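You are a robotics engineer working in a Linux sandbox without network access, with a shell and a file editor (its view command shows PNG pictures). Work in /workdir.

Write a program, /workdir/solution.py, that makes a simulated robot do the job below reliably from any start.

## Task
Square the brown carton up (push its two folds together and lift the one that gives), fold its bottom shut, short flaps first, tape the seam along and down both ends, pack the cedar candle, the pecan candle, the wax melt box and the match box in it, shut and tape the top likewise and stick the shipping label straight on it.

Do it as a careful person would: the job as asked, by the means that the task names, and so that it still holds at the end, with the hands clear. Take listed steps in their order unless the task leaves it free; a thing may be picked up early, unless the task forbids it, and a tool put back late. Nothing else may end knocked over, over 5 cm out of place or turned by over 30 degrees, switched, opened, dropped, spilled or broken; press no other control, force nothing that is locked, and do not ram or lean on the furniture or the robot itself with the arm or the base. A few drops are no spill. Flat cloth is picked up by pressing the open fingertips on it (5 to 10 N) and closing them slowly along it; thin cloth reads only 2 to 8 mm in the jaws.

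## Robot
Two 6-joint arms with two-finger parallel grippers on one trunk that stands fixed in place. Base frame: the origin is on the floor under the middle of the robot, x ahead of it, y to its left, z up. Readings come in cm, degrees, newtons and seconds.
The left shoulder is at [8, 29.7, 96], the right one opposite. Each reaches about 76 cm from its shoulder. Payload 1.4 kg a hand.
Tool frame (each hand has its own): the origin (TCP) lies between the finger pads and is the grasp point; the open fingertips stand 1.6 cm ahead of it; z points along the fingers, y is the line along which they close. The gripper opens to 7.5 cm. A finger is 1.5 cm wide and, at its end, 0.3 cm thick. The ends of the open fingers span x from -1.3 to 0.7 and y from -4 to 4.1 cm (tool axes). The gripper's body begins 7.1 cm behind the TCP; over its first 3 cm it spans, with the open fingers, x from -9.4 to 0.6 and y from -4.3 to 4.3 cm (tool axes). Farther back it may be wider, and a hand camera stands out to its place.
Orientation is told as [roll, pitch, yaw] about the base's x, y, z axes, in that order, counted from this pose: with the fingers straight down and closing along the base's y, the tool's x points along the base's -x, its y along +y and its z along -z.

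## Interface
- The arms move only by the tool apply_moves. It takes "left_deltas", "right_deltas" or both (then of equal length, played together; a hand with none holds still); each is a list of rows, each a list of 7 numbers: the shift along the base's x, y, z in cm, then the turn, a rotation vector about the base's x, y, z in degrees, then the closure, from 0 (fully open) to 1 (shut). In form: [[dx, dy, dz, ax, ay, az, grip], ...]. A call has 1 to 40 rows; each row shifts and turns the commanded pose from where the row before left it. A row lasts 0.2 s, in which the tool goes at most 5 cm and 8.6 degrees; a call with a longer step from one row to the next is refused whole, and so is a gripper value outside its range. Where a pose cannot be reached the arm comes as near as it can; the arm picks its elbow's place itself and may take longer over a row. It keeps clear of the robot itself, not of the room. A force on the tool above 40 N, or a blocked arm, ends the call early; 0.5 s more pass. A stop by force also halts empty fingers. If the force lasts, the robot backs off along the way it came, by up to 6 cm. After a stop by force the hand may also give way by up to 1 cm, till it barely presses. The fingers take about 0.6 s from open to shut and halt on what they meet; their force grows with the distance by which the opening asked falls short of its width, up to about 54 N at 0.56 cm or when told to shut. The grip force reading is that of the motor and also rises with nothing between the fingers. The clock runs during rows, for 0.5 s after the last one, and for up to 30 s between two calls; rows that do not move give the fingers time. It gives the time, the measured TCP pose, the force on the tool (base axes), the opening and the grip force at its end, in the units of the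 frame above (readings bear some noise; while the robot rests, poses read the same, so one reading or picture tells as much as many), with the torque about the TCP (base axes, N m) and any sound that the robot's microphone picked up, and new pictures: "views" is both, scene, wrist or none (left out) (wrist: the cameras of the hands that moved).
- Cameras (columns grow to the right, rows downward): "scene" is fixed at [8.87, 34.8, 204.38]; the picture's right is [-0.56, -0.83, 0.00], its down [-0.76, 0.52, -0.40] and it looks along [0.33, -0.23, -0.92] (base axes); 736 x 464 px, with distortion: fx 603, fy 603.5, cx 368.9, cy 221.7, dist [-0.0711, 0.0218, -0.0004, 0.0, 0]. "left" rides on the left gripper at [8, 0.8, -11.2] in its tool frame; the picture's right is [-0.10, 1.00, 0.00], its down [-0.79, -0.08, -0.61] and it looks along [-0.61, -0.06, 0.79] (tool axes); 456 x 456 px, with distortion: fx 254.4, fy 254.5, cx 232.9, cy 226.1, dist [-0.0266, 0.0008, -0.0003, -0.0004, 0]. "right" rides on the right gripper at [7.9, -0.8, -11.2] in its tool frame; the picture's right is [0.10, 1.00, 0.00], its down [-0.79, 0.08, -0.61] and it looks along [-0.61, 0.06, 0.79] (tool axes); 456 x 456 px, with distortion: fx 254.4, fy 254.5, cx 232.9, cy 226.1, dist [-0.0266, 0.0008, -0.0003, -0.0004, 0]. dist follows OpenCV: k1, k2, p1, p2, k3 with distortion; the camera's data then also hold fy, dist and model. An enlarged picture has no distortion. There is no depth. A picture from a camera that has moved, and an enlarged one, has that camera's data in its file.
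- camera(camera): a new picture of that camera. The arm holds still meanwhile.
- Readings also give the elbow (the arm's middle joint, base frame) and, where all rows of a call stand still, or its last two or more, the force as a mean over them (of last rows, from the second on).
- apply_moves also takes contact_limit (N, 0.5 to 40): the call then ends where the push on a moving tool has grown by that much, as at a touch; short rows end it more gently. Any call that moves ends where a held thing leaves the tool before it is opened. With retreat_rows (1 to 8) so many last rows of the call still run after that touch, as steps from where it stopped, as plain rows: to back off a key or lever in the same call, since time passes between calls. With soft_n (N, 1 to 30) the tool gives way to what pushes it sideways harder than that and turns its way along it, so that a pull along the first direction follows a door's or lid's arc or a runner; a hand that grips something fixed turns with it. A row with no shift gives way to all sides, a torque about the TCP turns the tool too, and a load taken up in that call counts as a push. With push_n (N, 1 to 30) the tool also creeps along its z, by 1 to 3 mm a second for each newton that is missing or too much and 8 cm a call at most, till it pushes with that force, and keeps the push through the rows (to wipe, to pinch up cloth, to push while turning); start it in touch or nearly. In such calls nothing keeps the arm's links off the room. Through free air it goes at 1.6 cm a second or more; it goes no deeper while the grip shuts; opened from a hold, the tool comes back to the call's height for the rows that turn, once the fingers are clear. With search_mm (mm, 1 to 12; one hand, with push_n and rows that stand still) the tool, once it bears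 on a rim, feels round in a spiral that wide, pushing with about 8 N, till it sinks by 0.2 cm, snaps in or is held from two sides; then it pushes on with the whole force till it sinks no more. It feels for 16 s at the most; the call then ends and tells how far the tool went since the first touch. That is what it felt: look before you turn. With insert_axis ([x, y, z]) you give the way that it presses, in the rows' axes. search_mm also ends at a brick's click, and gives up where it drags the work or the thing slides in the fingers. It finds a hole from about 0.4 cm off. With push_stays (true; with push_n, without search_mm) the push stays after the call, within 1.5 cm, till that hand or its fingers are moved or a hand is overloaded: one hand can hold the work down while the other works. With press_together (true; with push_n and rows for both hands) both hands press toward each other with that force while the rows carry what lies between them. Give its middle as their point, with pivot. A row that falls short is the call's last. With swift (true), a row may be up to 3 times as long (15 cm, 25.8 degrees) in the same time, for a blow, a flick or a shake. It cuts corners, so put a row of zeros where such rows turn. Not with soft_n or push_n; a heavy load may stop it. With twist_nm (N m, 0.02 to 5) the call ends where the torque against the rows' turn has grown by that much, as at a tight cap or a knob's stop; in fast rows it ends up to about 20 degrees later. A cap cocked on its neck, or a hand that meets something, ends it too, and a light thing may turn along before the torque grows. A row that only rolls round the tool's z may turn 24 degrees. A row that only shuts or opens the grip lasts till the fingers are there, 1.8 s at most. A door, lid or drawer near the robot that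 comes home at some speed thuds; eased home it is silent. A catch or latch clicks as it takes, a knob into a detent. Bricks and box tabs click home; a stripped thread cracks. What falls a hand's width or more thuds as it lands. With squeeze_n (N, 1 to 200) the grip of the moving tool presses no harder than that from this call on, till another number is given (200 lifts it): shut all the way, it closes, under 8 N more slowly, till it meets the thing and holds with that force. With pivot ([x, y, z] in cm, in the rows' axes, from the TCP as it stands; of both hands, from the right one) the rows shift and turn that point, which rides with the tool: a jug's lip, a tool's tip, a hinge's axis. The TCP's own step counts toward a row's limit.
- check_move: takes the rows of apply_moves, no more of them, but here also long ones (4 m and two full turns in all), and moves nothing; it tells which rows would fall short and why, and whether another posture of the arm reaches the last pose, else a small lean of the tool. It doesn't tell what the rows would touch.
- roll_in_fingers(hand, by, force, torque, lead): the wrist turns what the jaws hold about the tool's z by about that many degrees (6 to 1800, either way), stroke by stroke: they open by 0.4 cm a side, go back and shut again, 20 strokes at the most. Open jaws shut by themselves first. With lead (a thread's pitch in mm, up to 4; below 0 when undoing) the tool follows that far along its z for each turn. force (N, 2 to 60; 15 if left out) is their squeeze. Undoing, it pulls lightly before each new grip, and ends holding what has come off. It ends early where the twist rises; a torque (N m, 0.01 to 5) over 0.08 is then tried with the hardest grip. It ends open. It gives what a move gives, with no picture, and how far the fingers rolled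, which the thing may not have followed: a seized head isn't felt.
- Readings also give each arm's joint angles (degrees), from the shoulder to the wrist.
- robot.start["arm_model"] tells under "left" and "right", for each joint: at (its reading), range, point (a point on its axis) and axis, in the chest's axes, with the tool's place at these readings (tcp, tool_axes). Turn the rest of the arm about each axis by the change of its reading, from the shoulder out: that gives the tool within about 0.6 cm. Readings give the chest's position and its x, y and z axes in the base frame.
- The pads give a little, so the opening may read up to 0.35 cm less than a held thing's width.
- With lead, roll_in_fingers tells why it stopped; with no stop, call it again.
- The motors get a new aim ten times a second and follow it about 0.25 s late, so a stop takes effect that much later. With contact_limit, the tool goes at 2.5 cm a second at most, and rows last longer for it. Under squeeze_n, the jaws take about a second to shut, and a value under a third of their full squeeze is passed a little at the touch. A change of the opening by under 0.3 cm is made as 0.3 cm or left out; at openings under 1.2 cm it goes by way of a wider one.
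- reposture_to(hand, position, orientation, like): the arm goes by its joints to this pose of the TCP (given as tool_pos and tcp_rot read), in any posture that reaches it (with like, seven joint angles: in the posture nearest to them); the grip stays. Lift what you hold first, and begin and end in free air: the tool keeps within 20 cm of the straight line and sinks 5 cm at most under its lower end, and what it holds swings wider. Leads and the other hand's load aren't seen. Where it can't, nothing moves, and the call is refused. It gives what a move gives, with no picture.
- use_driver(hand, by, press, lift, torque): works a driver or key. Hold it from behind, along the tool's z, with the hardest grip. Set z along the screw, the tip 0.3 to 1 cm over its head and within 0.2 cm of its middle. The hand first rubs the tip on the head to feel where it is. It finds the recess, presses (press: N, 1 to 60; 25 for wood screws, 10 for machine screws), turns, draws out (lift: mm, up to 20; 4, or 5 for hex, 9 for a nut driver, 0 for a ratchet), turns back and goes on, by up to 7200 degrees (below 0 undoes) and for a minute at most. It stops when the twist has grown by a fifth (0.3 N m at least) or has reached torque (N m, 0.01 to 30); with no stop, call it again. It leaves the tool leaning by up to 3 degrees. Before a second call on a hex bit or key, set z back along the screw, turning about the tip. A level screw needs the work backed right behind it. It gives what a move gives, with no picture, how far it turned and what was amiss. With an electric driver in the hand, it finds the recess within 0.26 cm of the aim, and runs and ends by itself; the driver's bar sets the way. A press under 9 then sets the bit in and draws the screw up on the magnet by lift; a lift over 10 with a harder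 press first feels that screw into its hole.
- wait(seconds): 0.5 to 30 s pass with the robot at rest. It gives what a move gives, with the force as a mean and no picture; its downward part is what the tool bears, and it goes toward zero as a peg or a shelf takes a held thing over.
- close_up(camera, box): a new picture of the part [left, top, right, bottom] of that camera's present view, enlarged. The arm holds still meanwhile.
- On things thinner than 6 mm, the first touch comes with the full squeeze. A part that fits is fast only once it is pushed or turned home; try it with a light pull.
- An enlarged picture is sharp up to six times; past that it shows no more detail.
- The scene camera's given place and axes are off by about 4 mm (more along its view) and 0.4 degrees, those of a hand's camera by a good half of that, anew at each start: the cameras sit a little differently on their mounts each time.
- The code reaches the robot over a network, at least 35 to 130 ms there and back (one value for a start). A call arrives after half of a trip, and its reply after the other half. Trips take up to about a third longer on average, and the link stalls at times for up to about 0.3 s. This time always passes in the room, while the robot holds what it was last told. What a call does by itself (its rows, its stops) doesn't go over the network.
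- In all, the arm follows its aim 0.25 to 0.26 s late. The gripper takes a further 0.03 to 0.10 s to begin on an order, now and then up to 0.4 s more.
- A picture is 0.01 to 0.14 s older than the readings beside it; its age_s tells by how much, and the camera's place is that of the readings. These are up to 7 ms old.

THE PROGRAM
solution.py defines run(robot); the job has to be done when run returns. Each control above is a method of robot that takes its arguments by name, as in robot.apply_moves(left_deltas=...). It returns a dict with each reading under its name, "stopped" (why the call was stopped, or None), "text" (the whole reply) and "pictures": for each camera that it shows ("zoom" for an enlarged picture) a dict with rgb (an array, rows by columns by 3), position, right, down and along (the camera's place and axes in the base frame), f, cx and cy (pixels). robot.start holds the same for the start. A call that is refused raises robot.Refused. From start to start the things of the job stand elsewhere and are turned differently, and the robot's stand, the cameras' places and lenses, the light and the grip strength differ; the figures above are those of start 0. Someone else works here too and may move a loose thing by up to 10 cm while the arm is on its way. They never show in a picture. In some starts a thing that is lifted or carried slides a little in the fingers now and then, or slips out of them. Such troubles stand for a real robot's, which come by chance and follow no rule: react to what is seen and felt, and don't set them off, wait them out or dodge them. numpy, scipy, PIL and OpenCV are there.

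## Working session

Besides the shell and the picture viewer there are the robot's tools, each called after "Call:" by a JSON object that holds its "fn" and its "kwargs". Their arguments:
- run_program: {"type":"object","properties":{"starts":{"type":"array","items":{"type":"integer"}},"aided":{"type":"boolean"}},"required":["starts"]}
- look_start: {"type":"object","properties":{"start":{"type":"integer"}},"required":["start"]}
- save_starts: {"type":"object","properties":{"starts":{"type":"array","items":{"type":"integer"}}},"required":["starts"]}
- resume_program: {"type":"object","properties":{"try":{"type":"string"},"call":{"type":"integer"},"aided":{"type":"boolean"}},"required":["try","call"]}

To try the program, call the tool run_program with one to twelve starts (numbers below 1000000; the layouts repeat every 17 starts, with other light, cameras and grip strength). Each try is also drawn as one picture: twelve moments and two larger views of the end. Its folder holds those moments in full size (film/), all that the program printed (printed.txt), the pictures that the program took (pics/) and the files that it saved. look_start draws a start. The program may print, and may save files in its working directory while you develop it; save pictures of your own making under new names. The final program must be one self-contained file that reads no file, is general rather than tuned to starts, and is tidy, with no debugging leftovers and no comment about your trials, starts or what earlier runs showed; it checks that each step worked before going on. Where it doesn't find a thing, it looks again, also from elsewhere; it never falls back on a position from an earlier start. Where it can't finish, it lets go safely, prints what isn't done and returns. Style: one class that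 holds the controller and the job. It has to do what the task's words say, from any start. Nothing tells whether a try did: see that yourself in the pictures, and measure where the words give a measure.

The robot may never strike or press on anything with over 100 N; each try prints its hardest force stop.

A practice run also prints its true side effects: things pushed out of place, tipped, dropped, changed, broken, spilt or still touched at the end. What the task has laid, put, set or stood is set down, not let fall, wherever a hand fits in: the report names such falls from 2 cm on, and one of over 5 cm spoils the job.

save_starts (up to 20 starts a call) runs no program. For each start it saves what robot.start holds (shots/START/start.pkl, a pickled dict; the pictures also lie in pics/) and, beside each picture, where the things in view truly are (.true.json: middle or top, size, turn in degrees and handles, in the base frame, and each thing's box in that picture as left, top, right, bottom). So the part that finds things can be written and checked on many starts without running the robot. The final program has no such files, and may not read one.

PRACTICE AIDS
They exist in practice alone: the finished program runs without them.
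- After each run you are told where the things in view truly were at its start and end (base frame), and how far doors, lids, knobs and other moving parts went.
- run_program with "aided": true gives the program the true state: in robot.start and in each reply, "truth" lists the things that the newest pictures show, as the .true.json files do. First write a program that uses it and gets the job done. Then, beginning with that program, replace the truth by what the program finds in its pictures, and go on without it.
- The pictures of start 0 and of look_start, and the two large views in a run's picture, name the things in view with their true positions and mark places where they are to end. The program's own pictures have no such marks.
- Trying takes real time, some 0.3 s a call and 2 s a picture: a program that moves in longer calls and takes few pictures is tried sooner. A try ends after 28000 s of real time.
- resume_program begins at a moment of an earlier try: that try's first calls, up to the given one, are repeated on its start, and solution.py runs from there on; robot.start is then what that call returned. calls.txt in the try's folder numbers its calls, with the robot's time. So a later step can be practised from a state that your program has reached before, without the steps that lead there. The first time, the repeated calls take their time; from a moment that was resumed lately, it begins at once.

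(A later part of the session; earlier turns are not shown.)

View /workdir/dev/o.png

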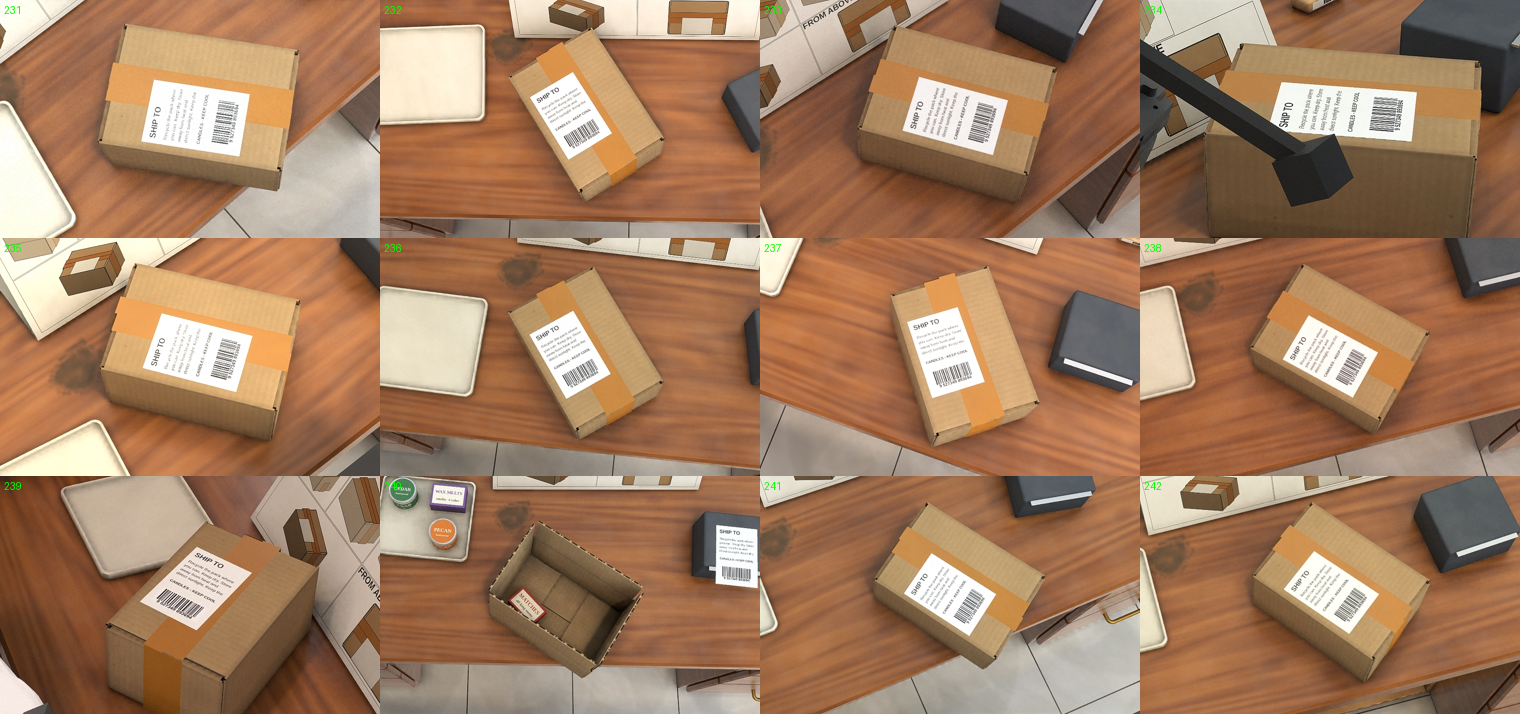

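```bash
cd /workdir && cp solution.py bak/solution_112.py && cp -r src bak/src_112 && grep -c "truth\|pickle" solution.py
```

```text
0
```

Call:
{"fn": "run_program", "kwargs": {"starts": [243,244,245,246,247,248,249,250,251,252,253,254]}}

```text
start 243: the program ran to its end; ended at 1565 s after 755 calls; force stops 0; side effects: none; picture: runs/112_start243/film.png
truly, at the start (base frame, cm): brown carton middle [46.2, 3.0, 76.2], turned -92.0 degrees; cedar candle middle [62.0, 29.4, 78.3], turned -91.0 degrees; brown carton inside top [41.7, 3.2, 83.6], turned -92.0 degrees; pecan candle middle [54.0, 20.5, 78.3], turned -91.0 degrees; wax melt box middle [62.0, 20.4, 77.8], turned -91.0 degrees; match box middle [54.0, 29.6, 77.5], turned -91.0 degrees; shipping label middle [49.3, -35.9, 83.5], turned -118.0 degrees; label feeder middle [51.6, -37.1, 79.7], turned -118.0 degrees; teal t-shirt middle [49.1, 63.9, 79.1], its own corners (two of the hem, then the upper outer ends) [[45.9, 62.8, 76.9], [48.5, 62.1, 76.1], [54.9, 55.3, 76.1], [46.4, 73.9, 76.2]], the middle of its top edge [53.5, 65.6, 76.2], 21% lying open; brown carton right bottom flap middle [37.1, -14.4, 76.4], turned to -0.0 degrees (shut 90.0, open 0.0); red tape gun middle [53.2, 45.5, 78.9], turned -4.0 degrees; brown carton back bottom flap middle [36.8, -11.1, 77.1], turned to 0.0 degrees (shut 90.0, open 0.0); brown carton right wall middle [45.4, -14.7, 76.4], turned to 2.0 degrees (shut 90.0, open 0.0); brown carton back wall middle [45.6, -11.5, 77.1], turned to 178.0 degrees (shut 90.0, open 0.0)
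truly, at the end (base frame, cm): brown carton middle [47.9, -8.8, 81.2], turned -147.0 degrees; shipping label middle [42.2, -0.5, 86.5], turned -56.0 degrees; label feeder middle [51.6, -37.1, 79.7], turned -118.0 degrees; red tape gun middle [51.5, 45.1, 78.9], turned -3.0 degrees; brown carton right wall middle [34.7, -8.5, 81.2], turned to 87.9 degrees (shut 90.0, open 0.0); brown carton right top flap middle [37.7, -6.4, 85.9], turned to 90.3 degrees (shut 90.0, open 0.0); brown carton front top flap middle [45.9, -5.7, 86.3], turned to 90.2 degrees (shut 90.0, open 0.0); brown carton back wall middle [39.3, 3.4, 81.2], turned to 92.1 degrees (shut 90.0, open 0.0); teal t-shirt middle [49.1, 63.9, 79.0], its own corners (two of the hem, then the upper outer ends) [[45.9, 62.8, 76.9], [48.5, 62.1, 76.1], [54.9, 55.3, 76.1], [46.4, 73.9, 76.2]], the middle of its top edge [53.5, 65.6, 76.2], 21% lying open; brown carton right bottom flap middle [37.7, -6.4, 76.5], turned to 89.7 degrees (shut 90.0, open 0.0); order tray middle [57.9, 25.0, 76.6], turned -91.0 degrees; brown carton back top flap middle [41.4, 0.3, 86.3], turned to 90.2 degrees (shut 90.0, open 0.0)
truly, parts that move: brown carton right bottom flap turns from 90 (shut) to 0 (open) degrees: -0 at the start, -0 to 172 on the way, 89.7 at the end; brown carton back bottom flap turns from 90 (shut) to 0 (open) degrees: 0 at the start, 0 to 90.4 on the way, 90 at the end; brown carton right wall turns from 90 (shut) to 0 (open) degrees: 2 at the start, 2 to 135 on the way, 87.9 at the end; brown carton back wall turns from 90 (shut) to 0 (open) degrees: 178 at the start, 45 to 178 on the way, 92.1 at the end; brown carton left bottom flap turns from 90 (shut) to 0 (open) degrees: 0 at the start, -0.5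 to 172 on the way, 89.7 at the end; brown carton front bottom flap turns from 90 (shut) to 0 (open) degrees: 0 at the start, 0 to 90.4 on the way, 90 at the end; brown carton left wall turns from 90 (shut) to 0 (open) degrees: 2 at the start, 2 to 135 on the way, 87.9 at the end; brown carton left top flap turns from 90 (shut) to 0 (open) degrees: 0 at the start, 0 to 161.7 on the way, 89.9 at the end
The carton is packed, taped and labelled.

start 244: the program ran to its end; ended at 1601 s after 774 calls; force stops 1, the hardest at 40 N; side effects: none; picture: runs/112_start244/film.png
truly, at the start (base frame, cm): brown carton middle [37.3, 6.3, 76.2], turned -87.0 degrees; cedar candle middle [50.2, 34.3, 78.3], turned -91.0 degrees; brown carton inside top [32.9, 6.0, 83.6], turned -87.0 degrees; pecan candle middle [42.3, 25.4, 78.3], turned -91.0 degrees; wax melt box middle [50.3, 25.3, 77.8], turned -91.0 degrees; match box middle [42.2, 34.5, 77.5], turned -91.0 degrees; shipping label middle [45.6, -27.3, 83.5], turned -60.0 degrees; brown carton back bottom flap middle [29.4, -8.7, 77.1], turned to 0.0 degrees (shut 90.0, open 0.0); brown carton back wall middle [38.1, -8.2, 77.1], turned to 178.0 degrees (shut 90.0, open 0.0); order tray middle [46.2, 29.9, 76.6], turned -91.0 degrees; brown carton front bottom flap middle [28.6, 5.8, 76.2], turned to 0.0 degrees (shut 90.0, open 0.0); brown carton left bottom flap middle [28.8, 9.1, 76.8], turned to 0.0 degrees (shut 90.0, open 0.0); brown carton left wall middle [37.2, 9.5, 76.8], turned to 2.0 degrees (shut 90.0, open 0.0); brown carton back top flap middle [46.9, -7.7, 77.1], turned to 0.0 degrees (shut 90.0, open 0.0); red tape gun middle [44.6, 50.8, 78.9], turned -3.0 degrees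; brown carton left top flap middle [45.5, 10.0, 76.8], turned to 0.0 degrees (shut 90.0, open 0.0)
truly, at the end (base frame, cm): brown carton middle [49.0, -7.4, 81.2], turned -142.0 degrees; shipping label middle [42.5, 0.5, 86.5], turned -51.0 degrees; red tape gun middle [42.9, 50.1, 78.9], turned -1.0 degrees; order tray middle [46.2, 29.9, 76.6], turned -91.0 degrees; label feeder middle [47.9, -26.0, 79.7], turned -60.0 degrees; brown carton right wall middle [35.8, -8.1, 81.2], turned to 88.6 degrees (shut 90.0, open 0.0); brown carton right top flap middle [38.7, -5.8, 85.9], turned to 89.9 degrees (shut 90.0, open 0.0); brown carton back wall middle [39.6, 4.2, 81.2], turned to 91.4 degrees (shut 90.0, open 0.0); teal t-shirt middle [39.0, 68.9, 78.9], its own corners (two of the hem, then the upper outer ends) [[35.9, 67.8, 76.8], [38.5, 67.2, 76.1], [45.0, 60.3, 76.1], [36.4, 78.9, 76.2]], the middle of its top edge [43.4, 70.6, 76.2], 21% lying open; brown carton back top flap middle [41.9, 1.3, 86.3], turned to 90.2 degrees (shut 90.0, open 0.0); brown carton front top flap middle [46.7, -4.4, 86.3], turned to 90.2 degrees (shut 90.0, open 0.0); brown carton right bottom flap middle [38.7, -5.8, 76.5], turned to 89.7 degrees (shut 90.0, open 0.0); brown carton left top flap middle [49.9, 2.6, 85.9], turned to 89.9 degrees (shut 90.0, open 0.0); blunt pencil middle [52.5, -65.1, 76.4], turned -91.0 degrees
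truly, parts that move: brown carton back bottom flap turns from 90 (shut) to 0 (open) degrees: 0 at the start, -0.8 to 90.4 on the way, 90 at the end; brown carton back wall turns from 90 (shut) to 0 (open) degrees: 178 at the start, 45 to 178 on the way, 91.4 at the end; brown carton front bottom flap turns from 90 (shut) to 0 (open) degrees: 0 at the start, 0 to 90.5 on the way, 90 at the end; brown carton left bottom flap turns from 90 (shut) to 0 (open) degrees: 0 at the start, -0.3 to 172 on the way, 89.7 at the end; brown carton left wall turns from 90 (shut) to 0 (open) degrees: 2 at the start, 2 to 135 on the way, 88.6 at the end; brown carton back top flap turns from 90 (shut) to 0 (open) degrees: 0 at the start, -0.3 to 90.4 on the way, 90.2 at the end; brown carton left top flap turns from 90 (shut) to 0 (open) degrees: 0 at the start, 0 to 161.7 on the way, 89.9 at the end; brown carton front top flap turns from 90 (shut) to 0 (open) degrees: 0 at the start, -2.2 to 90.4 on the way, 90.2 at the end
The carton is packed, taped and labelled.

start 245: the program ran to its end; ended at 1520 s after 741 calls; force stops 0; side effects: none; picture: runs/112_start245/film.png
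truly, at the start (base frame, cm): brown carton middle [38.0, 6.0, 76.2], turned -72.0 degrees; cedar candle middle [52.5, 34.5, 78.3], turned -90.0 degrees; brown carton inside top [33.8, 4.7, 83.6], turned -72.0 degrees; pecan candle middle [44.7, 25.5, 78.3], turned -90.0 degrees; wax melt box middle [52.7, 25.5, 77.8], turned -90.0 degrees; match box middle [44.5, 34.6, 77.5], turned -90.0 degrees; shipping label middle [40.5, -33.5, 83.5], turned -77.0 degrees; brown carton back bottom flap middle [34.2, -10.4, 77.1], turned to 0.0 degrees (shut 90.0, open 0.0); brown carton front bottom flap middle [29.7, 3.3, 76.2], turned to 0.0 degrees (shut 90.0, open 0.0); brown carton left bottom flap middle [29.1, 6.6, 76.8], turned to 0.0 degrees (shut 90.0, open 0.0); brown carton back wall middle [42.5, -7.8, 77.1], turned to 178.0 degrees (shut 90.0, open 0.0); brown carton left wall middle [37.0, 9.1, 76.8], turned to 2.0 degrees (shut 90.0, open 0.0); teal t-shirt middle [39.1, 68.9, 79.1], its own corners (two of the hem, then the upper outer ends) [[35.9, 67.8, 76.9], [38.5, 67.1, 76.1], [44.9, 60.3, 76.1], [36.4, 78.9, 76.2]], the middle of its top edge [43.5, 70.6, 76.2], 21% lying open; brown carton back top flap middle [50.8, -5.1, 77.1], turned to 0.0 degrees (shut 90.0, open 0.0); brown carton front top flap middle [46.4, 8.7, 76.2], turned to 0.0 degrees (shut 90.0, open 0.0); brown carton left top flap middle [45.0, 11.7, 76.8], turned to 0.0 degrees (shut 90.0, open 0.0)
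truly, at the end (base frame, cm): brown carton middle [49.1, -6.7, 81.2], turned -141.0 degrees; shipping label middle [42.6, 1.0, 86.5], turned -51.0 degrees; label feeder middle [43.0, -32.9, 79.7], turned -77.0 degrees; red tape gun middle [45.2, 47.1, 78.9], turned 0.0 degrees; order tray middle [48.5, 30.0, 76.6], turned -90.0 degrees; brown carton right wall middle [36.0, -7.7, 81.2], turned to 89.2 degrees (shut 90.0, open 0.0); brown carton right top flap middle [38.9, -5.4, 85.9], turned to 89.9 degrees (shut 90.0, open 0.0); teal t-shirt middle [39.1, 68.9, 79.1], its own corners (two of the hem, then the upper outer ends) [[35.9, 67.8, 76.9], [38.5, 67.1, 76.1], [44.9, 60.3, 76.1], [36.4, 78.9, 76.2]], the middle of its top edge [43.5, 70.6, 76.2], 21% lying open; brown carton back wall middle [39.5, 4.7, 81.2], turned to 90.8 degrees (shut 90.0, open 0.0); brown carton back top flap middle [41.8, 1.9, 86.3], turned to 90.2 degrees (shut 90.0, open 0.0); brown carton front top flap middle [46.7, -3.8, 86.3], turned to 90.2 degrees (shut 90.0, open 0.0); brown carton right bottom flap middle [38.9, -5.4, 76.5], turned to 89.7 degrees (shut 90.0, open 0.0); brown carton left top flap middle [49.7, 3.4, 85.9], turned to 89.9 degrees (shut 90.0, open 0.0)
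truly, parts that move: brown carton back bottom flap turns from 90 (shut) to 0 (open) degrees: 0 at the start, -0.6 to 90.5 on the way, 90 at the end; brown carton front bottom flap turns from 90 (shut) to 0 (open) degrees: 0 at the start, 0 to 90.5 on the way, 90 at the end; brown carton left bottom flap turns from 90 (shut) to 0 (open) degrees: 0 at the start, 0 to 172 on the way, 89.7 at the end; brown carton back wall turns from 90 (shut) to 0 (open) degrees: 178 at the start, 45 to 178 on the way, 90.8 at the end; brown carton left wall turns from 90 (shut) to 0 (open) degrees: 2 at the start, 2 to 135 on the way, 89.2 at the end; brown carton back top flap turns from 90 (shut) to 0 (open) degrees: 0 at the start, -2 to 90.4 on the way, 90.2 at the end; brown carton front top flap turns from 90 (shut) to 0 (open) degrees: 0 at the start, -1.7 to 90.4 on the way, 90.2 at the end; brown carton left top flap turns from 90 (shut) to 0 (open) degrees: 0 at the start, 0 to 161.9 on the way, 89.9 at the end
The carton is packed, taped and labelled.

start 246: the program ran to its end; ended at 1723 s after 853 calls; force stops 0; side effects: pecan candle was let fall 4 cm into its place; picture: runs/112_start246/film.png
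truly, at the start (base frame, cm): brown carton middle [39.0, -0.2, 76.2], turned -97.0 degrees; cedar candle middle [31.1, 27.8, 78.3], turned -11.0 degrees; brown carton inside top [34.6, 0.3, 83.6], turned -97.0 degrees; pecan candle middle [38.5, 18.4, 78.3], turned -11.0 degrees; wax melt box middle [40.0, 26.3, 77.8], turned -11.0 degrees; match box middle [29.5, 19.9, 77.5], turned -11.0 degrees; shipping label middle [34.3, -35.1, 83.5], turned -109.0 degrees; order tray middle [34.8, 23.0, 76.6], turned -11.0 degrees; label feeder middle [36.7, -36.0, 79.7], turned -109.0 degrees; brown carton left bottom flap middle [31.1, 4.1, 76.8], turned to 0.0 degrees (shut 90.0, open 0.0); brown carton left wall middle [39.4, 3.0, 76.8], turned to 2.0 degrees (shut 90.0, open 0.0); red tape gun middle [40.5, 42.6, 78.9], turned 1.0 degrees; brown carton front bottom flap middle [30.3, 0.9, 76.2], turned to 0.0 degrees (shut 90.0, open 0.0); brown carton left top flap middle [47.7, 2.0, 76.8], turned to 0.0 degrees (shut 90.0, open 0.0); brown carton right bottom flap middle [28.5, -16.8, 76.4], turned to -0.0 degrees (shut 90.0, open 0.0); brown carton front top flap middle [47.7, -1.3, 76.2], turned to 0.0 degrees (shut 90.0, open 0.0)
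truly, at the end (base frame, cm): brown carton middle [45.2, -7.4, 81.2], turned -145.0 degrees; pecan candle middle [38.2, 20.0, 78.3], turned -18.0 degrees; shipping label middle [39.1, 0.9, 86.5], turned -54.0 degrees; label feeder middle [36.7, -36.0, 79.7], turned -109.0 degrees; red tape gun middle [42.1, 42.4, 78.9], turned 0.0 degrees; order tray middle [34.8, 23.0, 76.6], turned -11.0 degrees; teal t-shirt middle [34.1, 63.9, 79.1], its own corners (two of the hem, then the upper outer ends) [[30.9, 62.8, 76.9], [33.5, 62.1, 76.1], [39.9, 55.3, 76.1], [31.4, 73.9, 76.2]], the middle of its top edge [38.5, 65.6, 76.2], 21% lying open; brown carton right wall middle [32.2, -7.3, 81.2], turned to 90.0 degrees (shut 90.0, open 0.0); brown carton right top flap middle [35.2, -5.2, 85.9], turned to 90.0 degrees (shut 90.0, open 0.0); brown carton back wall middle [36.7, 4.9, 81.2], turned to 90.0 degrees (shut 90.0, open 0.0); brown carton back top flap middle [38.8, 1.8, 86.3], turned to 90.3 degrees (shut 90.0, open 0.0); brown carton front top flap middle [43.1, -4.3, 86.3], turned to 90.3 degrees (shut 90.0, open 0.0); folded booklet middle [56.0, 53.0, 76.1], turned 5.0 degrees; brown carton right bottom flap middle [35.2, -5.2, 76.5], turned to 89.7 degrees (shut 90.0, open 0.0); brown carton left top flap middle [46.7, 2.8, 85.9], turned to 90.0 degrees (shut 90.0, open 0.0); brown carton left wall middle [49.7, 4.9, 81.2], turned to 90.0 degrees (shut 90.0, open 0.0)
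truly, parts that move: brown carton left bottom flap turns from 90 (shut) to 0 (open) degrees: 0 at the start, -0.5 to 172 on the way, 89.7 at the end; brown carton left wall turns from 90 (shut) to 0 (open) degrees: 2 at the start, 2 to 135 on the way, 90 at the end; brown carton front bottom flap turns from 90 (shut) to 0 (open) degrees: 0 at the start, 0 to 90.7 on the way, 90 at the end; brown carton left top flap turns from 90 (shut) to 0 (open) degrees: 0 at the start, 0 to 161.6 on the way, 90 at the end; brown carton right bottom flap turns from 90 (shut) to 0 (open) degrees: -0 at the start, -0 to 172 on the way, 89.7 at the end; brown carton front top flap turns from 90 (shut) to 0 (open) degrees: 0 at the start, -1.4 to 90.5 on the way, 90.3 at the end; brown carton right wall turns from 90 (shut) to 0 (open) degrees: 2 at the start, 2 to 135 on the way, 90 at the end; brown carton back bottom flap turns from 90 (shut) to 0 (open) degrees: 0 at the start, -0.6 to 90.7 on the way, 90 at the end
Could not tape the bottom: the tape does not lie on the seam.
Could not pack the pecan candle: the pecan candle slipped out of the fingers.
The carton is packed, taped and labelled.

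start 247: the program ran to its end; ended at 1652 s after 794 calls; force stops 0; side effects: none; picture: runs/112_start247/film.png
truly, at the start (base frame, cm): brown carton middle [36.5, 6.6, 76.2], turned -102.0 degrees; cedar candle middle [45.5, 34.4, 78.3], turned -91.0 degrees; brown carton inside top [32.1, 7.5, 83.6], turned -102.0 degrees; pecan candle middle [37.5, 25.6, 78.3], turned -91.0 degrees; wax melt box middle [45.5, 25.4, 77.8], turned -91.0 degrees; match box middle [37.5, 34.7, 77.5], turned -91.0 degrees; shipping label middle [39.3, -30.5, 83.5], turned -116.0 degrees; brown carton back bottom flap middle [25.0, -5.8, 77.1], turned to 0.0 degrees (shut 90.0, open 0.0); brown carton back wall middle [33.6, -7.6, 77.1], turned to 178.0 degrees (shut 90.0, open 0.0); brown carton front bottom flap middle [27.9, 8.4, 76.2], turned to 0.0 degrees (shut 90.0, open 0.0); brown carton left bottom flap middle [29.0, 11.5, 76.8], turned to 0.0 degrees (shut 90.0, open 0.0); order tray middle [41.4, 30.0, 76.6], turned -91.0 degrees; brown carton left wall middle [37.2, 9.8, 76.8], turned to 2.0 degrees (shut 90.0, open 0.0); brown carton back top flap middle [42.2, -9.3, 77.1], turned to 0.0 degrees (shut 90.0, open 0.0); brown carton front top flap middle [45.1, 4.9, 76.2], turned to 0.0 degrees (shut 90.0, open 0.0); brown carton left top flap middle [45.4, 8.1, 76.8], turned to 0.0 degrees (shut 90.0, open 0.0)
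truly, at the end (base frame, cm): brown carton middle [43.9, -4.9, 81.2], turned -133.0 degrees; shipping label middle [36.6, 1.7, 86.5], turned -42.0 degrees; label feeder middle [41.7, -31.6, 79.7], turned -116.0 degrees; red tape gun middle [39.2, 47.8, 78.9], turned 1.0 degrees; order tray middle [41.4, 30.0, 76.6], turned -91.0 degrees; brown carton right wall middle [31.1, -7.8, 81.2], turned to 89.9 degrees (shut 90.0, open 0.0); brown carton right top flap middle [33.7, -5.1, 85.9], turned to 89.9 degrees (shut 90.0, open 0.0); brown carton back wall middle [32.9, 5.1, 81.2], turned to 90.1 degrees (shut 90.0, open 0.0); brown carton back top flap middle [35.6, 2.6, 86.3], turned to 90.1 degrees (shut 90.0, open 0.0); brown carton left top flap middle [43.1, 5.2, 85.9], turned to 89.9 degrees (shut 90.0, open 0.0); brown carton left wall middle [45.6, 8.0, 81.2], turned to 89.9 degrees (shut 90.0, open 0.0); brown carton front top flap middle [41.1, -2.4, 86.3], turned to 90.2 degrees (shut 90.0, open 0.0); blunt pencil middle [47.5, -65.1, 76.4], turned -91.0 degrees; folded booklet middle [56.0, 58.0, 76.1], turned 5.0 degrees; blunt pencil middle [49.7, -65.1, 76.4], turned -90.0 degrees; rubber stamp middle [65.0, -32.0, 79.9], turned -90.0 degrees
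truly, parts that move: brown carton back bottom flap turns from 90 (shut) to 0 (open) degrees: 0 at the start, -0.6 to 90.5 on the way, 90 at the end; brown carton back wall turns from 90 (shut) to 0 (open) degrees: 178 at the start, 45 to 178 on the way, 90.1 at the end; brown carton front bottom flap turns from 90 (shut) to 0 (open) degrees: 0 at the start, 0 to 90.5 on the way, 90 at the end; brown carton left bottom flap turns from 90 (shut) to 0 (open) degrees: 0 at the start, 0 to 172 on the way, 89.7 at the end; brown carton left wall turns from 90 (shut) to 0 (open) degrees: 2 at the start, 2 to 135 on the way, 89.9 at the end; brown carton back top flap turns from 90 (shut) to 0 (open) degrees: 0 at the start, -0.5 to 90.4 on the way, 90.1 at the end; brown carton front top flap turns from 90 (shut) to 0 (open) degrees: 0 at the start, -3.4 to 90.4 on the way, 90.2 at the end; brown carton left top flap turns from 90 (shut) to 0 (open) degrees: 0 at the start, 0 to 161.1 on the way, 89.9 at the end
The carton is packed, taped and labelled.

start 248: the program ran to its end; ended at 1597 s after 800 calls; force stops 0; side effects: none; picture: runs/112_start248/film.png
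truly, at the start (base frame, cm): brown carton middle [48.9, 3.5, 76.2], turned -86.0 degrees; cedar candle middle [59.3, 21.6, 78.3], turned 171.0 degrees; brown carton inside top [44.4, 3.2, 83.6], turned -86.0 degrees; pecan candle middle [51.6, 30.6, 78.3], turned 171.0 degrees; wax melt box middle [50.4, 22.7, 77.8], turned 171.0 degrees; match box middle [60.7, 29.4, 77.5], turned 171.0 degrees; shipping label middle [50.9, -29.9, 83.5], turned -87.0 degrees; brown carton back bottom flap middle [41.1, -11.5, 77.1], turned to 0.0 degrees (shut 90.0, open 0.0); brown carton front bottom flap middle [40.1, 2.9, 76.2], turned to 0.0 degrees (shut 90.0, open 0.0); brown carton left bottom flap middle [40.3, 6.2, 76.8], turned to 0.0 degrees (shut 90.0, open 0.0); brown carton back wall middle [49.9, -10.9, 77.1], turned to 178.0 degrees (shut 90.0, open 0.0); brown carton left wall middle [48.6, 6.8, 76.8], turned to 2.0 degrees (shut 90.0, open 0.0); order tray middle [55.5, 26.2, 76.6], turned 171.0 degrees; brown carton left top flap middle [57.0, 7.4, 76.8], turned to 0.0 degrees (shut 90.0, open 0.0); brown carton back top flap middle [58.6, -10.3, 77.1], turned to 0.0 degrees (shut 90.0, open 0.0); red tape gun middle [54.9, 45.6, 78.9], turned 7.0 degrees
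truly, at the end (base frame, cm): brown carton middle [49.1, -7.7, 81.2], turned -144.0 degrees; shipping label middle [43.0, 0.2, 86.5], turned -55.0 degrees; label feeder middle [53.5, -29.8, 79.7], turned -87.0 degrees; brown carton right wall middle [36.0, -8.0, 81.2], turned to 88.7 degrees (shut 90.0, open 0.0); red tape gun middle [53.1, 44.9, 78.9], turned 7.0 degrees; brown carton right top flap middle [39.0, -5.7, 85.9], turned to 90.0 degrees (shut 90.0, open 0.0); order tray middle [55.5, 26.2, 76.6], turned 171.0 degrees; brown carton back wall middle [40.2, 4.2, 81.2], turned to 91.3 degrees (shut 90.0, open 0.0); brown carton front top flap middle [47.0, -4.7, 86.3], turned to 90.2 degrees (shut 90.0, open 0.0); brown carton back top flap middle [42.4, 1.2, 86.3], turned to 90.2 degrees (shut 90.0, open 0.0); teal t-shirt middle [49.1, 68.9, 79.1], its own corners (two of the hem, then the upper outer ends) [[45.9, 67.8, 76.9], [48.5, 67.1, 76.1], [54.9, 60.3, 76.1], [46.4, 78.9, 76.2]], the middle of its top edge [53.5, 70.6, 76.2], 21% lying open; brown carton left top flap middle [50.4, 2.3, 85.9], turned to 89.9 degrees (shut 90.0, open 0.0)
truly, parts that move: brown carton back bottom flap turns from 90 (shut) to 0 (open) degrees: 0 at the start, 0 to 90.4 on the way, 90 at the end; brown carton front bottom flap turns from 90 (shut) to 0 (open) degrees: 0 at the start, 0 to 90.4 on the way, 90 at the end; brown carton left bottom flap turns from 90 (shut) to 0 (open) degrees: 0 at the start, -0.7 to 172 on the way, 89.7 at the end; brown carton back wall turns from 90 (shut) to 0 (open) degrees: 178 at the start, 45 to 178 on the way, 91.3 at the end; brown carton left wall turns from 90 (shut) to 0 (open) degrees: 2 at the start, 2 to 135 on the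 way, 88.7 at the end; brown carton left top flap turns from 90 (shut) to 0 (open) degrees: 0 at the start, -1.9 to 161.7 on the way, 89.9 at the end; brown carton back top flap turns from 90 (shut) to 0 (open) degrees: 0 at the start, -1.5 to 90.4 on the way, 90.2 at the end; brown carton front top flap turns from 90 (shut) to 0 (open) degrees: 0 at the start, -3.5 to 90.4 on the way, 90.2 at the end
The carton is packed, taped and labelled.

start 249: the program ran to its end; ended at 1605 s after 774 calls; force stops 0; side effects: none; picture: runs/112_start249/film.png
truly, at the start (base frame, cm): brown carton middle [39.1, 0.1, 76.2], turned -81.0 degrees; cedar candle middle [52.7, 29.9, 78.3], turned -86.0 degrees; brown carton inside top [34.7, -0.6, 83.6], turned -81.0 degrees; pecan candle middle [45.5, 20.4, 78.3], turned -86.0 degrees; wax melt box middle [53.5, 20.9, 77.8], turned -86.0 degrees; match box middle [44.7, 29.5, 77.5], turned -86.0 degrees; shipping label middle [41.3, -33.6, 83.5], turned -62.0 degrees; label feeder middle [43.6, -32.4, 79.7], turned -62.0 degrees; teal t-shirt middle [39.1, 63.9, 79.1], its own corners (two of the hem, then the upper outer ends) [[35.9, 62.8, 76.9], [38.5, 62.1, 76.1], [44.9, 55.3, 76.1], [36.4, 73.9, 76.2]], the middle of its top edge [43.5, 65.6, 76.2], 21% lying open; brown carton right bottom flap middle [33.5, -18.7, 76.4], turned to -0.0 degrees (shut 90.0, open 0.0); red tape gun middle [45.7, 43.5, 78.9], turned 0.0 degrees; brown carton back bottom flap middle [32.6, -15.5, 77.1], turned to 0.0 degrees (shut 90.0, open 0.0); brown carton right wall middle [41.8, -17.5, 76.4], turned to 2.0 degrees (shut 90.0, open 0.0); brown carton back wall middle [41.3, -14.2, 77.1], turned to 178.0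 degrees (shut 90.0, open 0.0); blunt pencil middle [52.5, -70.1, 76.4], turned -91.0 degrees; brown carton back top flap middle [49.9, -12.9, 77.1], turned to 0.0 degrees (shut 90.0, open 0.0)
truly, at the end (base frame, cm): brown carton middle [45.9, -7.5, 81.2], turned -149.0 degrees; shipping label middle [40.2, 0.8, 86.5], turned -58.0 degrees; label feeder middle [43.6, -32.4, 79.7], turned -62.0 degrees; red tape gun middle [45.0, 43.4, 78.9], turned 1.0 degrees; order tray middle [49.0, 25.1, 76.6], turned -86.0 degrees; teal t-shirt middle [39.1, 63.9, 79.1], its own corners (two of the hem, then the upper outer ends) [[35.9, 62.8, 76.9], [38.5, 62.1, 76.1], [44.9, 55.3, 76.1], [36.4, 73.9, 76.2]], the middle of its top edge [43.5, 65.6, 76.2], 21% lying open; brown carton right wall middle [32.7, -6.7, 81.2], turned to 88.2 degrees (shut 90.0, open 0.0); brown carton right top flap middle [35.8, -4.7, 85.9], turned to 89.9 degrees (shut 90.0, open 0.0); brown carton back wall middle [37.9, 5.1, 81.2], turned to 91.8 degrees (shut 90.0, open 0.0); brown carton front top flap middle [44.0, -4.3, 86.3], turned to 90.2 degrees (shut 90.0, open 0.0); brown carton back top flap middle [39.8, 1.9, 86.3], turned to 90.2 degrees (shut 90.0, open 0.0); brown carton right bottom flap middle [35.8, -4.7, 76.5], turned to 89.7 degrees (shut 90.0, open 0.0); brown carton left top flap middle [47.9, 2.3, 85.9], turned to 89.9 degrees (shut 90.0, open 0.0); folded booklet middle [61.0, 53.0, 76.1], turned 5.0 degrees
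truly, parts that move: brown carton right bottom flap turns from 90 (shut) to 0 (open) degrees: -0 at the start, -0 to 172 on the way, 89.7 at the end; brown carton back bottom flap turns from 90 (shut) to 0 (open) degrees: 0 at the start, -0.1 to 90.4 on the way, 90 at the end; brown carton right wall turns from 90 (shut) to 0 (open) degrees: 2 at the start, 2 to 135 on the way, 88.2 at the end; brown carton back wall turns from 90 (shut) to 0 (open) degrees: 178 at the start, 45 to 178 on the way, 91.8 at the end; brown carton back top flap turns from 90 (shut) to 0 (open) degrees: 0 at the start, -1 to 90.4 on the way, 90.2 at the end; brown carton left bottom flap turns from 90 (shut) to 0 (open) degrees: 0 at the start, -0.4 to 172 on the way, 89.7 at the end; brown carton left wall turns from 90 (shut) to 0 (open) degrees: 2 at the start, 2 to 135 on the way, 88.2 at the end; brown carton front bottom flap turns from 90 (shut) to 0 (open) degrees: 0 at the start, 0 to 90.4 on the way, 90 at the end
The carton is packed, taped and labelled.

start 250: the program ran to its end; ended at 1583 s after 770 calls; force stops 0; side effects: none; picture: runs/112_start250/film.png
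truly, at the start (base frame, cm): brown carton middle [43.2, 10.8, 76.2], turned -79.0 degrees; cedar candle middle [50.2, 31.3, 78.3], turned 163.0 degrees; brown carton inside top [38.8, 10.0, 83.6], turned -79.0 degrees; pecan candle middle [43.7, 41.4, 78.3], turned 163.0 degrees; wax melt box middle [41.5, 33.7, 77.8], turned 163.0 degrees; match box middle [52.5, 39.0, 77.5], turned 163.0 degrees; shipping label middle [47.6, -23.4, 83.5], turned -68.0 degrees; brown carton back bottom flap middle [37.3, -5.0, 77.1], turned to 0.0 degrees (shut 90.0, open 0.0); brown carton front bottom flap middle [34.6, 9.2, 76.2], turned to 0.0 degrees (shut 90.0, open 0.0); brown carton left bottom flap middle [34.4, 12.5, 76.8], turned to 0.0 degrees (shut 90.0, open 0.0); brown carton back wall middle [45.9, -3.4, 77.1], turned to 178.0 degrees (shut 90.0, open 0.0); brown carton left wall middle [42.6, 14.0, 76.8], turned to 2.0 degrees (shut 90.0, open 0.0); brown carton back top flap middle [54.5, -1.7, 77.1], turned to 0.0 degrees (shut 90.0, open 0.0); brown carton front top flap middle [51.8, 12.5, 76.2], turned to 0.0 degrees (shut 90.0, open 0.0); brown carton left top flap middle [50.8, 15.6, 76.8], turned to 0.0 degrees (shut 90.0, open 0.0); label feeder middle [50.0, -22.5, 79.7], turned -68.0 degrees
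truly, at the end (base frame, cm): brown carton middle [48.4, -7.3, 81.2], turned -148.0 degrees; shipping label middle [42.6, 0.9, 86.5], turned -57.0 degrees; order tray middle [47.0, 36.5, 76.6], turned 164.0 degrees; label feeder middle [50.0, -22.5, 79.7], turned -68.0 degrees; brown carton right wall middle [35.2, -6.8, 81.2], turned to 88.1 degrees (shut 90.0, open 0.0); brown carton right top flap middle [38.2, -4.8, 85.9], turned to 89.9 degrees (shut 90.0, open 0.0); red tape gun middle [52.0, 55.5, 78.9], turned -1.0 degrees; brown carton back wall middle [40.0, 5.0, 81.2], turned to 91.9 degrees (shut 90.0, open 0.0); brown carton front top flap middle [46.4, -4.1, 86.3], turned to 90.2 degrees (shut 90.0, open 0.0); brown carton back top flap middle [42.0, 1.9, 86.3], turned to 90.2 degrees (shut 90.0, open 0.0); brown carton left top flap middle [50.2, 2.5, 85.9], turned to 89.9 degrees (shut 90.0, open 0.0)
truly, parts that move: brown carton back bottom flap turns from 90 (shut) to 0 (open) degrees: 0 at the start, -0.9 to 90.4 on the way, 90 at the end; brown carton front bottom flap turns from 90 (shut) to 0 (open) degrees: 0 at the start, 0 to 90.4 on the way, 90 at the end; brown carton left bottom flap turns from 90 (shut) to 0 (open) degrees: 0 at the start, 0 to 172 on the way, 89.7 at the end; brown carton back wall turns from 90 (shut) to 0 (open) degrees: 178 at the start, 45 to 178 on the way, 91.9 at the end; brown carton left wall turns from 90 (shut) to 0 (open) degrees: 2 at the start, 2 to 135 on the way, 88.1 at the end; brown carton back top flap turns from 90 (shut) to 0 (open) degrees: 0 at the start, -1.7 to 90.4 on the way, 90.2 at the end; brown carton front top flap turns from 90 (shut) to 0 (open) degrees: 0 at the start, -3.8 to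 90.4 on the way, 90.2 at the end; brown carton left top flap turns from 90 (shut) to 0 (open) degrees: 0 at the start, 0 to 161.7 on the way, 89.9 at the end
The carton is packed, taped and labelled.

start 251: the program ran to its end; ended at 1681 s after 819 calls; force stops 0; side effects: none; picture: runs/112_start251/film.png
truly, at the start (base frame, cm): brown carton middle [38.5, 8.9, 76.2], turned -81.0 degrees; cedar candle middle [49.5, 41.8, 78.3], turned -82.0 degrees; brown carton inside top [34.1, 8.2, 83.6], turned -81.0 degrees; pecan candle middle [43.0, 31.8, 78.3], turned -82.0 degrees; wax melt box middle [51.0, 32.9, 77.8], turned -82.0 degrees; match box middle [41.6, 40.8, 77.5], turned -82.0 degrees; shipping label middle [44.9, -26.5, 83.5], turned -75.0 degrees; order tray middle [46.2, 36.8, 76.6], turned -82.0 degrees; label feeder middle [47.4, -25.9, 79.7], turned -75.0 degrees; brown carton left wall middle [38.1, 12.1, 76.8], turned to 2.0 degrees (shut 90.0, open 0.0); brown carton left bottom flap middle [29.8, 10.8, 76.8], turned to 0.0 degrees (shut 90.0, open 0.0); brown carton left top flap middle [46.3, 13.4, 76.8], turned to 0.0 degrees (shut 90.0, open 0.0); brown carton front bottom flap middle [29.9, 7.5, 76.2], turned to 0.0 degrees (shut 90.0, open 0.0); red tape gun middle [44.7, 55.5, 78.9], turned -1.0 degrees; brown carton front top flap middle [47.2, 10.2, 76.2], turned to 0.0 degrees (shut 90.0, open 0.0); brown carton right bottom flap middle [33.0, -10.0, 76.4], turned to -0.0 degrees (shut 90.0, open 0.0)
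truly, at the end (base frame, cm): brown carton middle [45.3, -8.0, 81.2], turned -144.0 degrees; shipping label middle [39.6, 0.3, 86.5], turned -54.0 degrees; order tray middle [46.2, 36.8, 76.6], turned -82.0 degrees; label feeder middle [47.5, -25.9, 79.7], turned -75.0 degrees; red tape gun middle [43.0, 55.3, 78.9], turned 1.0 degrees; brown carton right wall middle [32.4, -8.2, 81.2], turned to 90.8 degrees (shut 90.0, open 0.0); brown carton right top flap middle [35.4, -6.1, 85.9], turned to 89.9 degrees (shut 90.0, open 0.0); brown carton front top flap middle [43.1, -5.0, 86.3], turned to 90.2 degrees (shut 90.0, open 0.0); brown carton back wall middle [36.7, 4.2, 81.2], turned to 89.2 degrees (shut 90.0, open 0.0); brown carton back top flap middle [38.9, 1.2, 86.3], turned to 90.2 degrees (shut 90.0, open 0.0); blunt pencil middle [52.5, -60.1, 76.4], turned -91.0 degrees; brown carton left top flap middle [46.6, 2.3, 85.9], turned to 89.9 degrees (shut 90.0, open 0.0); blunt pencil middle [54.7, -60.1, 76.4], turned -90.0 degrees; teal t-shirt middle [39.0, 74.0, 79.0], its own corners (two of the hem, then the upper outer ends) [[35.9, 72.8, 76.8], [38.5, 72.1, 76.1], [45.0, 65.3, 76.1], [36.4, 83.9, 76.2]], the middle of its top edge [43.5, 75.6, 76.2], 21% lying open; brown carton left wall middle [49.6, 4.4, 81.2], turned to 90.8 degrees (shut 90.0, open 0.0)
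truly, parts that move: brown carton left wall turns from 90 (shut) to 0 (open) degrees: 2 at the start, 2 to 135 on the way, 90.8 at the end; brown carton left bottom flap turns from 90 (shut) to 0 (open) degrees: 0 at the start, 0 to 172 on the way, 89.7 at the end; brown carton left top flap turns from 90 (shut) to 0 (open) degrees: 0 at the start, -0.4 to 155.8 on the way, 89.9 at the end; brown carton front bottom flap turns from 90 (shut) to 0 (open) degrees: 0 at the start, 0 to 90.7 on the way, 90 at the end; brown carton front top flap turns from 90 (shut) to 0 (open) degrees: 0 at the start, -1.3 to 90.3 on the way, 90.2 at the end; brown carton right bottom flap turns from 90 (shut) to 0 (open) degrees: -0 at the start, -0.1 to 172 on the way, 89.7 at the end; brown carton back bottom flap turns from 90 (shut) to 0 (open) degrees: 0 at the start, -0.9 to 90.7 on the way, 90 at the end; brown carton right wall turns from 90 (shut) to 0 (open) degrees: 2 at the start, 2 to 135 on the way, 90.8 at the end
Could not fold the bottom shut: the left flap does not stay folded.
The carton is packed, taped and labelled.

start 252: the program ran to its end; ended at 1800 s after 868 calls; force stops 0; side effects: none; picture: runs/112_start252/film.png
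truly, at the start (base frame, cm): brown carton middle [37.9, 0.7, 76.2], turned -86.0 degrees; cedar candle middle [30.2, 20.3, 78.3], turned 82.0 degrees; brown carton inside top [33.5, 0.4, 83.6], turned -86.0 degrees; pecan candle middle [39.2, 28.1, 78.3], turned 82.0 degrees; wax melt box middle [31.3, 29.2, 77.8], turned 82.0 degrees; match box middle [38.1, 19.1, 77.5], turned 82.0 degrees; shipping label middle [34.1, -33.3, 83.5], turned -94.0 degrees; brown carton back bottom flap middle [30.1, -14.3, 77.1], turned to 0.0 degrees (shut 90.0, open 0.0); order tray middle [34.8, 24.2, 76.6], turned 82.0 degrees; brown carton back wall middle [38.9, -13.8, 77.1], turned to 178.0 degrees (shut 90.0, open 0.0); brown carton front bottom flap middle [29.2, 0.1, 76.2], turned to 0.0 degrees (shut 90.0, open 0.0); brown carton left bottom flap middle [29.4, 3.4, 76.8], turned to 0.0 degrees (shut 90.0, open 0.0); brown carton left wall middle [37.7, 3.9, 76.8], turned to 2.0 degrees (shut 90.0, open 0.0); brown carton back top flap middle [47.6, -13.2, 77.1], turned to 0.0 degrees (shut 90.0, open 0.0); brown carton front top flap middle [46.7, 1.2, 76.2], turned to 0.0 degrees (shut 90.0, open 0.0); red tape gun middle [38.8, 43.7, 78.9], turned 4.0 degrees
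truly, at the end (base frame, cm): brown carton middle [46.0, -6.7, 81.2], turned -141.0 degrees; shipping label middle [39.4, 0.7, 86.5], turned -52.0 degrees; label feeder middle [36.7, -33.5, 79.7], turned -94.0 degrees; red tape gun middle [37.6, 43.3, 78.9], turned 4.0 degrees; order tray middle [34.8, 24.2, 76.6], turned 82.0 degrees; teal t-shirt middle [34.1, 63.9, 79.1], its own corners (two of the hem, then the upper outer ends) [[30.9, 62.8, 76.9], [33.5, 62.2, 76.1], [39.9, 55.3, 76.1], [31.4, 73.9, 76.2]], the middle of its top edge [38.4, 65.6, 76.2], 21% lying open; brown carton right wall middle [32.9, -7.8, 81.2], turned to 88.8 degrees (shut 90.0, open 0.0); brown carton right top flap middle [35.7, -5.4, 85.9], turned to 89.9 degrees (shut 90.0, open 0.0); brown carton back wall middle [36.4, 4.6, 81.2], turned to 91.2 degrees (shut 90.0, open 0.0); brown carton back top flap middle [38.7, 1.7, 86.3], turned to 90.2 degrees (shut 90.0, open 0.0); brown carton front top flap middle [43.6, -3.9, 86.3], turned to 90.2 degrees (shut 90.0, open 0.0); folded booklet middle [56.0, 53.0, 76.1], turned 5.0 degrees; brown carton left top flap middle [46.6, 3.3, 85.9], turned to 89.9 degrees (shut 90.0, open 0.0); brown carton left wall middle [49.4, 5.7, 81.2], turned to 88.8 degrees (shut 90.0, open 0.0); rubber stamp middle [65.0, -37.0, 79.9], turned -90.0 degrees
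truly, parts that move: brown carton back bottom flap turns from 90 (shut) to 0 (open) degrees: 0 at the start, -1 to 90.5 on the way, 90 at the end; brown carton back wall turns from 90 (shut) to 0 (open) degrees: 178 at the start, 45 to 178 on the way, 91.2 at the end; brown carton front bottom flap turns from 90 (shut) to 0 (open) degrees: 0 at the start, 0 to 90.6 on the way, 90 at the end; brown carton left bottom flap turns from 90 (shut) to 0 (open) degrees: 0 at the start, -0.3 to 172 on the way, 89.7 at the end; brown carton left wall turns from 90 (shut) to 0 (open) degrees: 2 at the start, 2 to 135 on the way, 88.8 at the end; brown carton back top flap turns from 90 (shut) to 0 (open) degrees: 0 at the start, -0.8 to 90.3 on the way, 90.2 at the end; brown carton front top flap turns from 90 (shut) to 0 (open) degrees: 0 at the start, -3.9 to 90.3 on the way, 90.2 at the end; brown carton left top flap turns from 90 (shut) to 0 (open) degrees: 0 at the start, -1.4 to 161.7 on the way, 89.9 at the end
The carton is packed, taped and labelled.

start 253: the program ran to its end; ended at 1597 s after 770 calls; force stops 0; side effects: none; picture: runs/112_start253/film.png
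truly, at the start (base frame, cm): brown carton middle [42.7, 1.0, 76.2], turned -66.0 degrees; cedar candle middle [41.2, 21.8, 78.3], turned 88.0 degrees; brown carton inside top [38.6, -0.8, 83.6], turned -66.0 degrees; pecan candle middle [49.2, 30.6, 78.3], turned 88.0 degrees; wax melt box middle [41.2, 30.8, 77.8], turned 88.0 degrees; match box middle [49.2, 21.5, 77.5], turned 88.0 degrees; shipping label middle [46.9, -34.2, 83.5], turned -81.0 degrees; label feeder middle [49.4, -33.8, 79.7], turned -81.0 degrees; teal t-shirt middle [44.1, 63.9, 79.1], its own corners (two of the hem, then the upper outer ends) [[40.9, 62.8, 76.9], [43.5, 62.1, 76.1], [49.9, 55.3, 76.1], [41.4, 73.9, 76.2]], the middle of its top edge [48.5, 65.6, 76.2], 21% lying open; brown carton right bottom flap middle [42.2, -18.6, 76.4], turned to -0.0 degrees (shut 90.0, open 0.0); red tape gun middle [51.3, 44.6, 78.9], turned 2.0 degrees; brown carton back bottom flap middle [40.5, -15.8, 77.1], turned to 0.0 degrees (shut 90.0, open 0.0); order tray middle [45.3, 26.2, 76.6], turned 88.0 degrees; brown carton back wall middle [48.5, -12.3, 77.1], turned to 178.0 degrees (shut 90.0, open 0.0); top left desk drawer middle [45.5, 59.6, 59.5], slid to 0.0 (shut 0.0, open 29.7); blunt pencil middle [57.5, -70.1, 76.4], turned -91.0 degrees
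truly, at the end (base frame, cm): brown carton middle [48.7, -6.8, 81.2], turned -147.0 degrees; shipping label middle [43.0, 1.5, 86.5], turned -57.0 degrees; label feeder middle [49.4, -33.8, 79.7], turned -81.0 degrees; order tray middle [45.3, 26.2, 76.6], turned 88.0 degrees; red tape gun middle [50.0, 44.6, 78.9], turned 3.0 degrees; teal t-shirt middle [44.1, 63.9, 79.0], its own corners (two of the hem, then the upper outer ends) [[40.9, 62.8, 76.9], [43.5, 62.1, 76.1], [49.9, 55.3, 76.1], [41.4, 73.9, 76.2]], the middle of its top edge [48.5, 65.6, 76.2], 21% lying open; brown carton right wall middle [35.5, -6.5, 81.2], turned to 88.1 degrees (shut 90.0, open 0.0); brown carton right top flap middle [38.5, -4.4, 85.9], turned to 89.9 degrees (shut 90.0, open 0.0); brown carton back wall middle [40.2, 5.4, 81.2], turned to 91.9 degrees (shut 90.0, open 0.0); brown carton back top flap middle [42.2, 2.3, 86.3], turned to 90.2 degrees (shut 90.0, open 0.0); brown carton front top flap middle [46.7, -3.7, 86.3], turned to 90.2 degrees (shut 90.0, open 0.0); brown carton right bottom flap middle [38.5, -4.4, 76.5], turned to 89.7 degrees (shut 90.0, open 0.0); brown carton left top flap middle [50.4, 3.0, 85.9], turned to 89.9 degrees (shut 90.0, open 0.0)
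truly, parts that move: brown carton right bottom flap turns from 90 (shut) to 0 (open) degrees: -0 at the start, -0 to 172 on the way, 89.7 at the end; brown carton back bottom flap turns from 90 (shut) to 0 (open) degrees: 0 at the start, -0.6 to 90.4 on the way, 90 at the end; brown carton back wall turns from 90 (shut) to 0 (open) degrees: 178 at the start, 45 to 178 on the way, 91.9 at the end; top left desk drawer slides from 0 (shut) to 297 (open) mm: 0 at the start, 0 to 0 on the way, 0 at the end; brown carton left wall turns from 90 (shut) to 0 (open) degrees: 2 at the start, 2 to 135 on the way, 88.1 at the end; brown carton left bottom flap turns from 90 (shut) to 0 (open) degrees: 0 at the start, -0.5 to 172 on the way, 89.7 at the end; brown carton front bottom flap turns from 90 (shut) to 0 (open) degrees: 0 at the start, 0 to 90.4 on the way, 90 at the end; brown carton left top flap turns from 90 (shut) to 0 (open) degrees: 0 at the start, -0.6 to 161.7 on the way, 89.9 at the end
The carton is packed, taped and labelled.

start 254: the program ran to its end; ended at 2067 s after 1016 calls; force stops 0; side effects: none; picture: runs/112_start254/film.png
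truly, at the start (base frame, cm): brown carton middle [46.5, 17.2, 76.2], turned -90.0 degrees; cedar candle middle [57.5, 44.5, 78.3], turned -90.0 degrees; brown carton inside top [42.0, 17.2, 83.6], turned -90.0 degrees; pecan candle middle [49.7, 35.5, 78.3], turned -90.0 degrees; wax melt box middle [57.7, 35.5, 77.8], turned -90.0 degrees; match box middle [49.5, 44.6, 77.5], turned -90.0 degrees; shipping label middle [50.9, -19.5, 83.5], turned -90.0 degrees; brown carton back bottom flap middle [37.7, 2.7, 77.1], turned to 0.0 degrees (shut 90.0, open 0.0); brown carton front bottom flap middle [37.7, 17.2, 76.2], turned to 0.0 degrees (shut 90.0, open 0.0); brown carton back wall middle [46.5, 2.7, 77.1], turned to 178.0 degrees (shut 90.0, open 0.0); brown carton left bottom flap middle [38.1, 20.5, 76.8], turned to 0.0 degrees (shut 90.0, open 0.0); brown carton left wall middle [46.5, 20.5, 76.8], turned to 2.0 degrees (shut 90.0, open 0.0); order tray middle [53.5, 40.0, 76.6], turned -90.0 degrees; brown carton back top flap middle [55.3, 2.7, 77.1], turned to 0.0 degrees (shut 90.0, open 0.0); brown carton left top flap middle [54.9, 20.5, 76.8], turned to 0.0 degrees (shut 90.0, open 0.0); brown carton front top flap middle [55.3, 17.2, 76.2], turned to 0.0 degrees (shut 90.0, open 0.0)
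truly, at the end (base frame, cm): brown carton middle [51.9, -5.1, 81.2], turned -160.0 degrees; cedar candle middle [57.6, 0.2, 78.6], turned -163.0 degrees; match box middle [54.8, 6.5, 77.8], turned 179.0 degrees; shipping label middle [48.4, 4.3, 86.5], turned -69.0 degrees; order tray middle [53.5, 40.0, 76.6], turned -90.0 degrees; label feeder middle [53.6, -19.5, 79.7], turned -90.0 degrees; red tape gun middle [49.1, 58.5, 78.9], turned 0.0 degrees; brown carton back wall middle [46.7, 8.8, 81.2], turned to 90.6 degrees (shut 90.0, open 0.0); brown carton back top flap middle [48.0, 5.4, 86.3], turned to 90.5 degrees (shut 90.0, open 0.0); brown carton right wall middle [39.3, -1.7, 81.2], turned to 89.4 degrees (shut 90.0, open 0.0); brown carton right top flap middle [42.7, -0.5, 85.7], turned to 92.6 degrees (shut 90.0, open 0.0); blunt pencil middle [57.5, -55.1, 76.4], turned -91.0 degrees; blunt pencil middle [59.7, -55.1, 76.4], turned -90.0 degrees
truly, parts that move: brown carton back bottom flap turns from 90 (shut) to 0 (open) degrees: 0 at the start, 0 to 90.6 on the way, 90 at the end; brown carton front bottom flap turns from 90 (shut) to 0 (open) degrees: 0 at the start, 0 to 90.7 on the way, 90 at the end; brown carton back wall turns from 90 (shut) to 0 (open) degrees: 178 at the start, 45 to 178 on the way, 90.6 at the end; brown carton left bottom flap turns from 90 (shut) to 0 (open) degrees: 0 at the start, -0.9 to 172 on the way, 89.7 at the end; brown carton left wall turns from 90 (shut) to 0 (open) degrees: 2 at the start, 2 to 135 on the way, 89.4 at the end; brown carton back top flap turns from 90 (shut) to 0 (open) degrees: 0 at the start, -4.9 to 92.2 on the way, 90.5 at the end; brown carton left top flap turns from 90 (shut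) to 0 (open) degrees: 0 at the start, -45.4 to 2.5 on the way, -23.4 at the end; brown carton front top flap turns from 90 (shut) to 0 (open) degrees: 0 at the start, -4.6 to 92.6 on the way, 90.5 at the end
Could not tape the bottom: the tape gun has slid in the fingers.
Could not tape the top: the tape gun slipped out of the fingers.
Could not tape the top: the carton has moved out of the gun's reach.
Could not tape the top: the carton has moved out of the gun's reach.
The carton is packed, taped and labelled.
```

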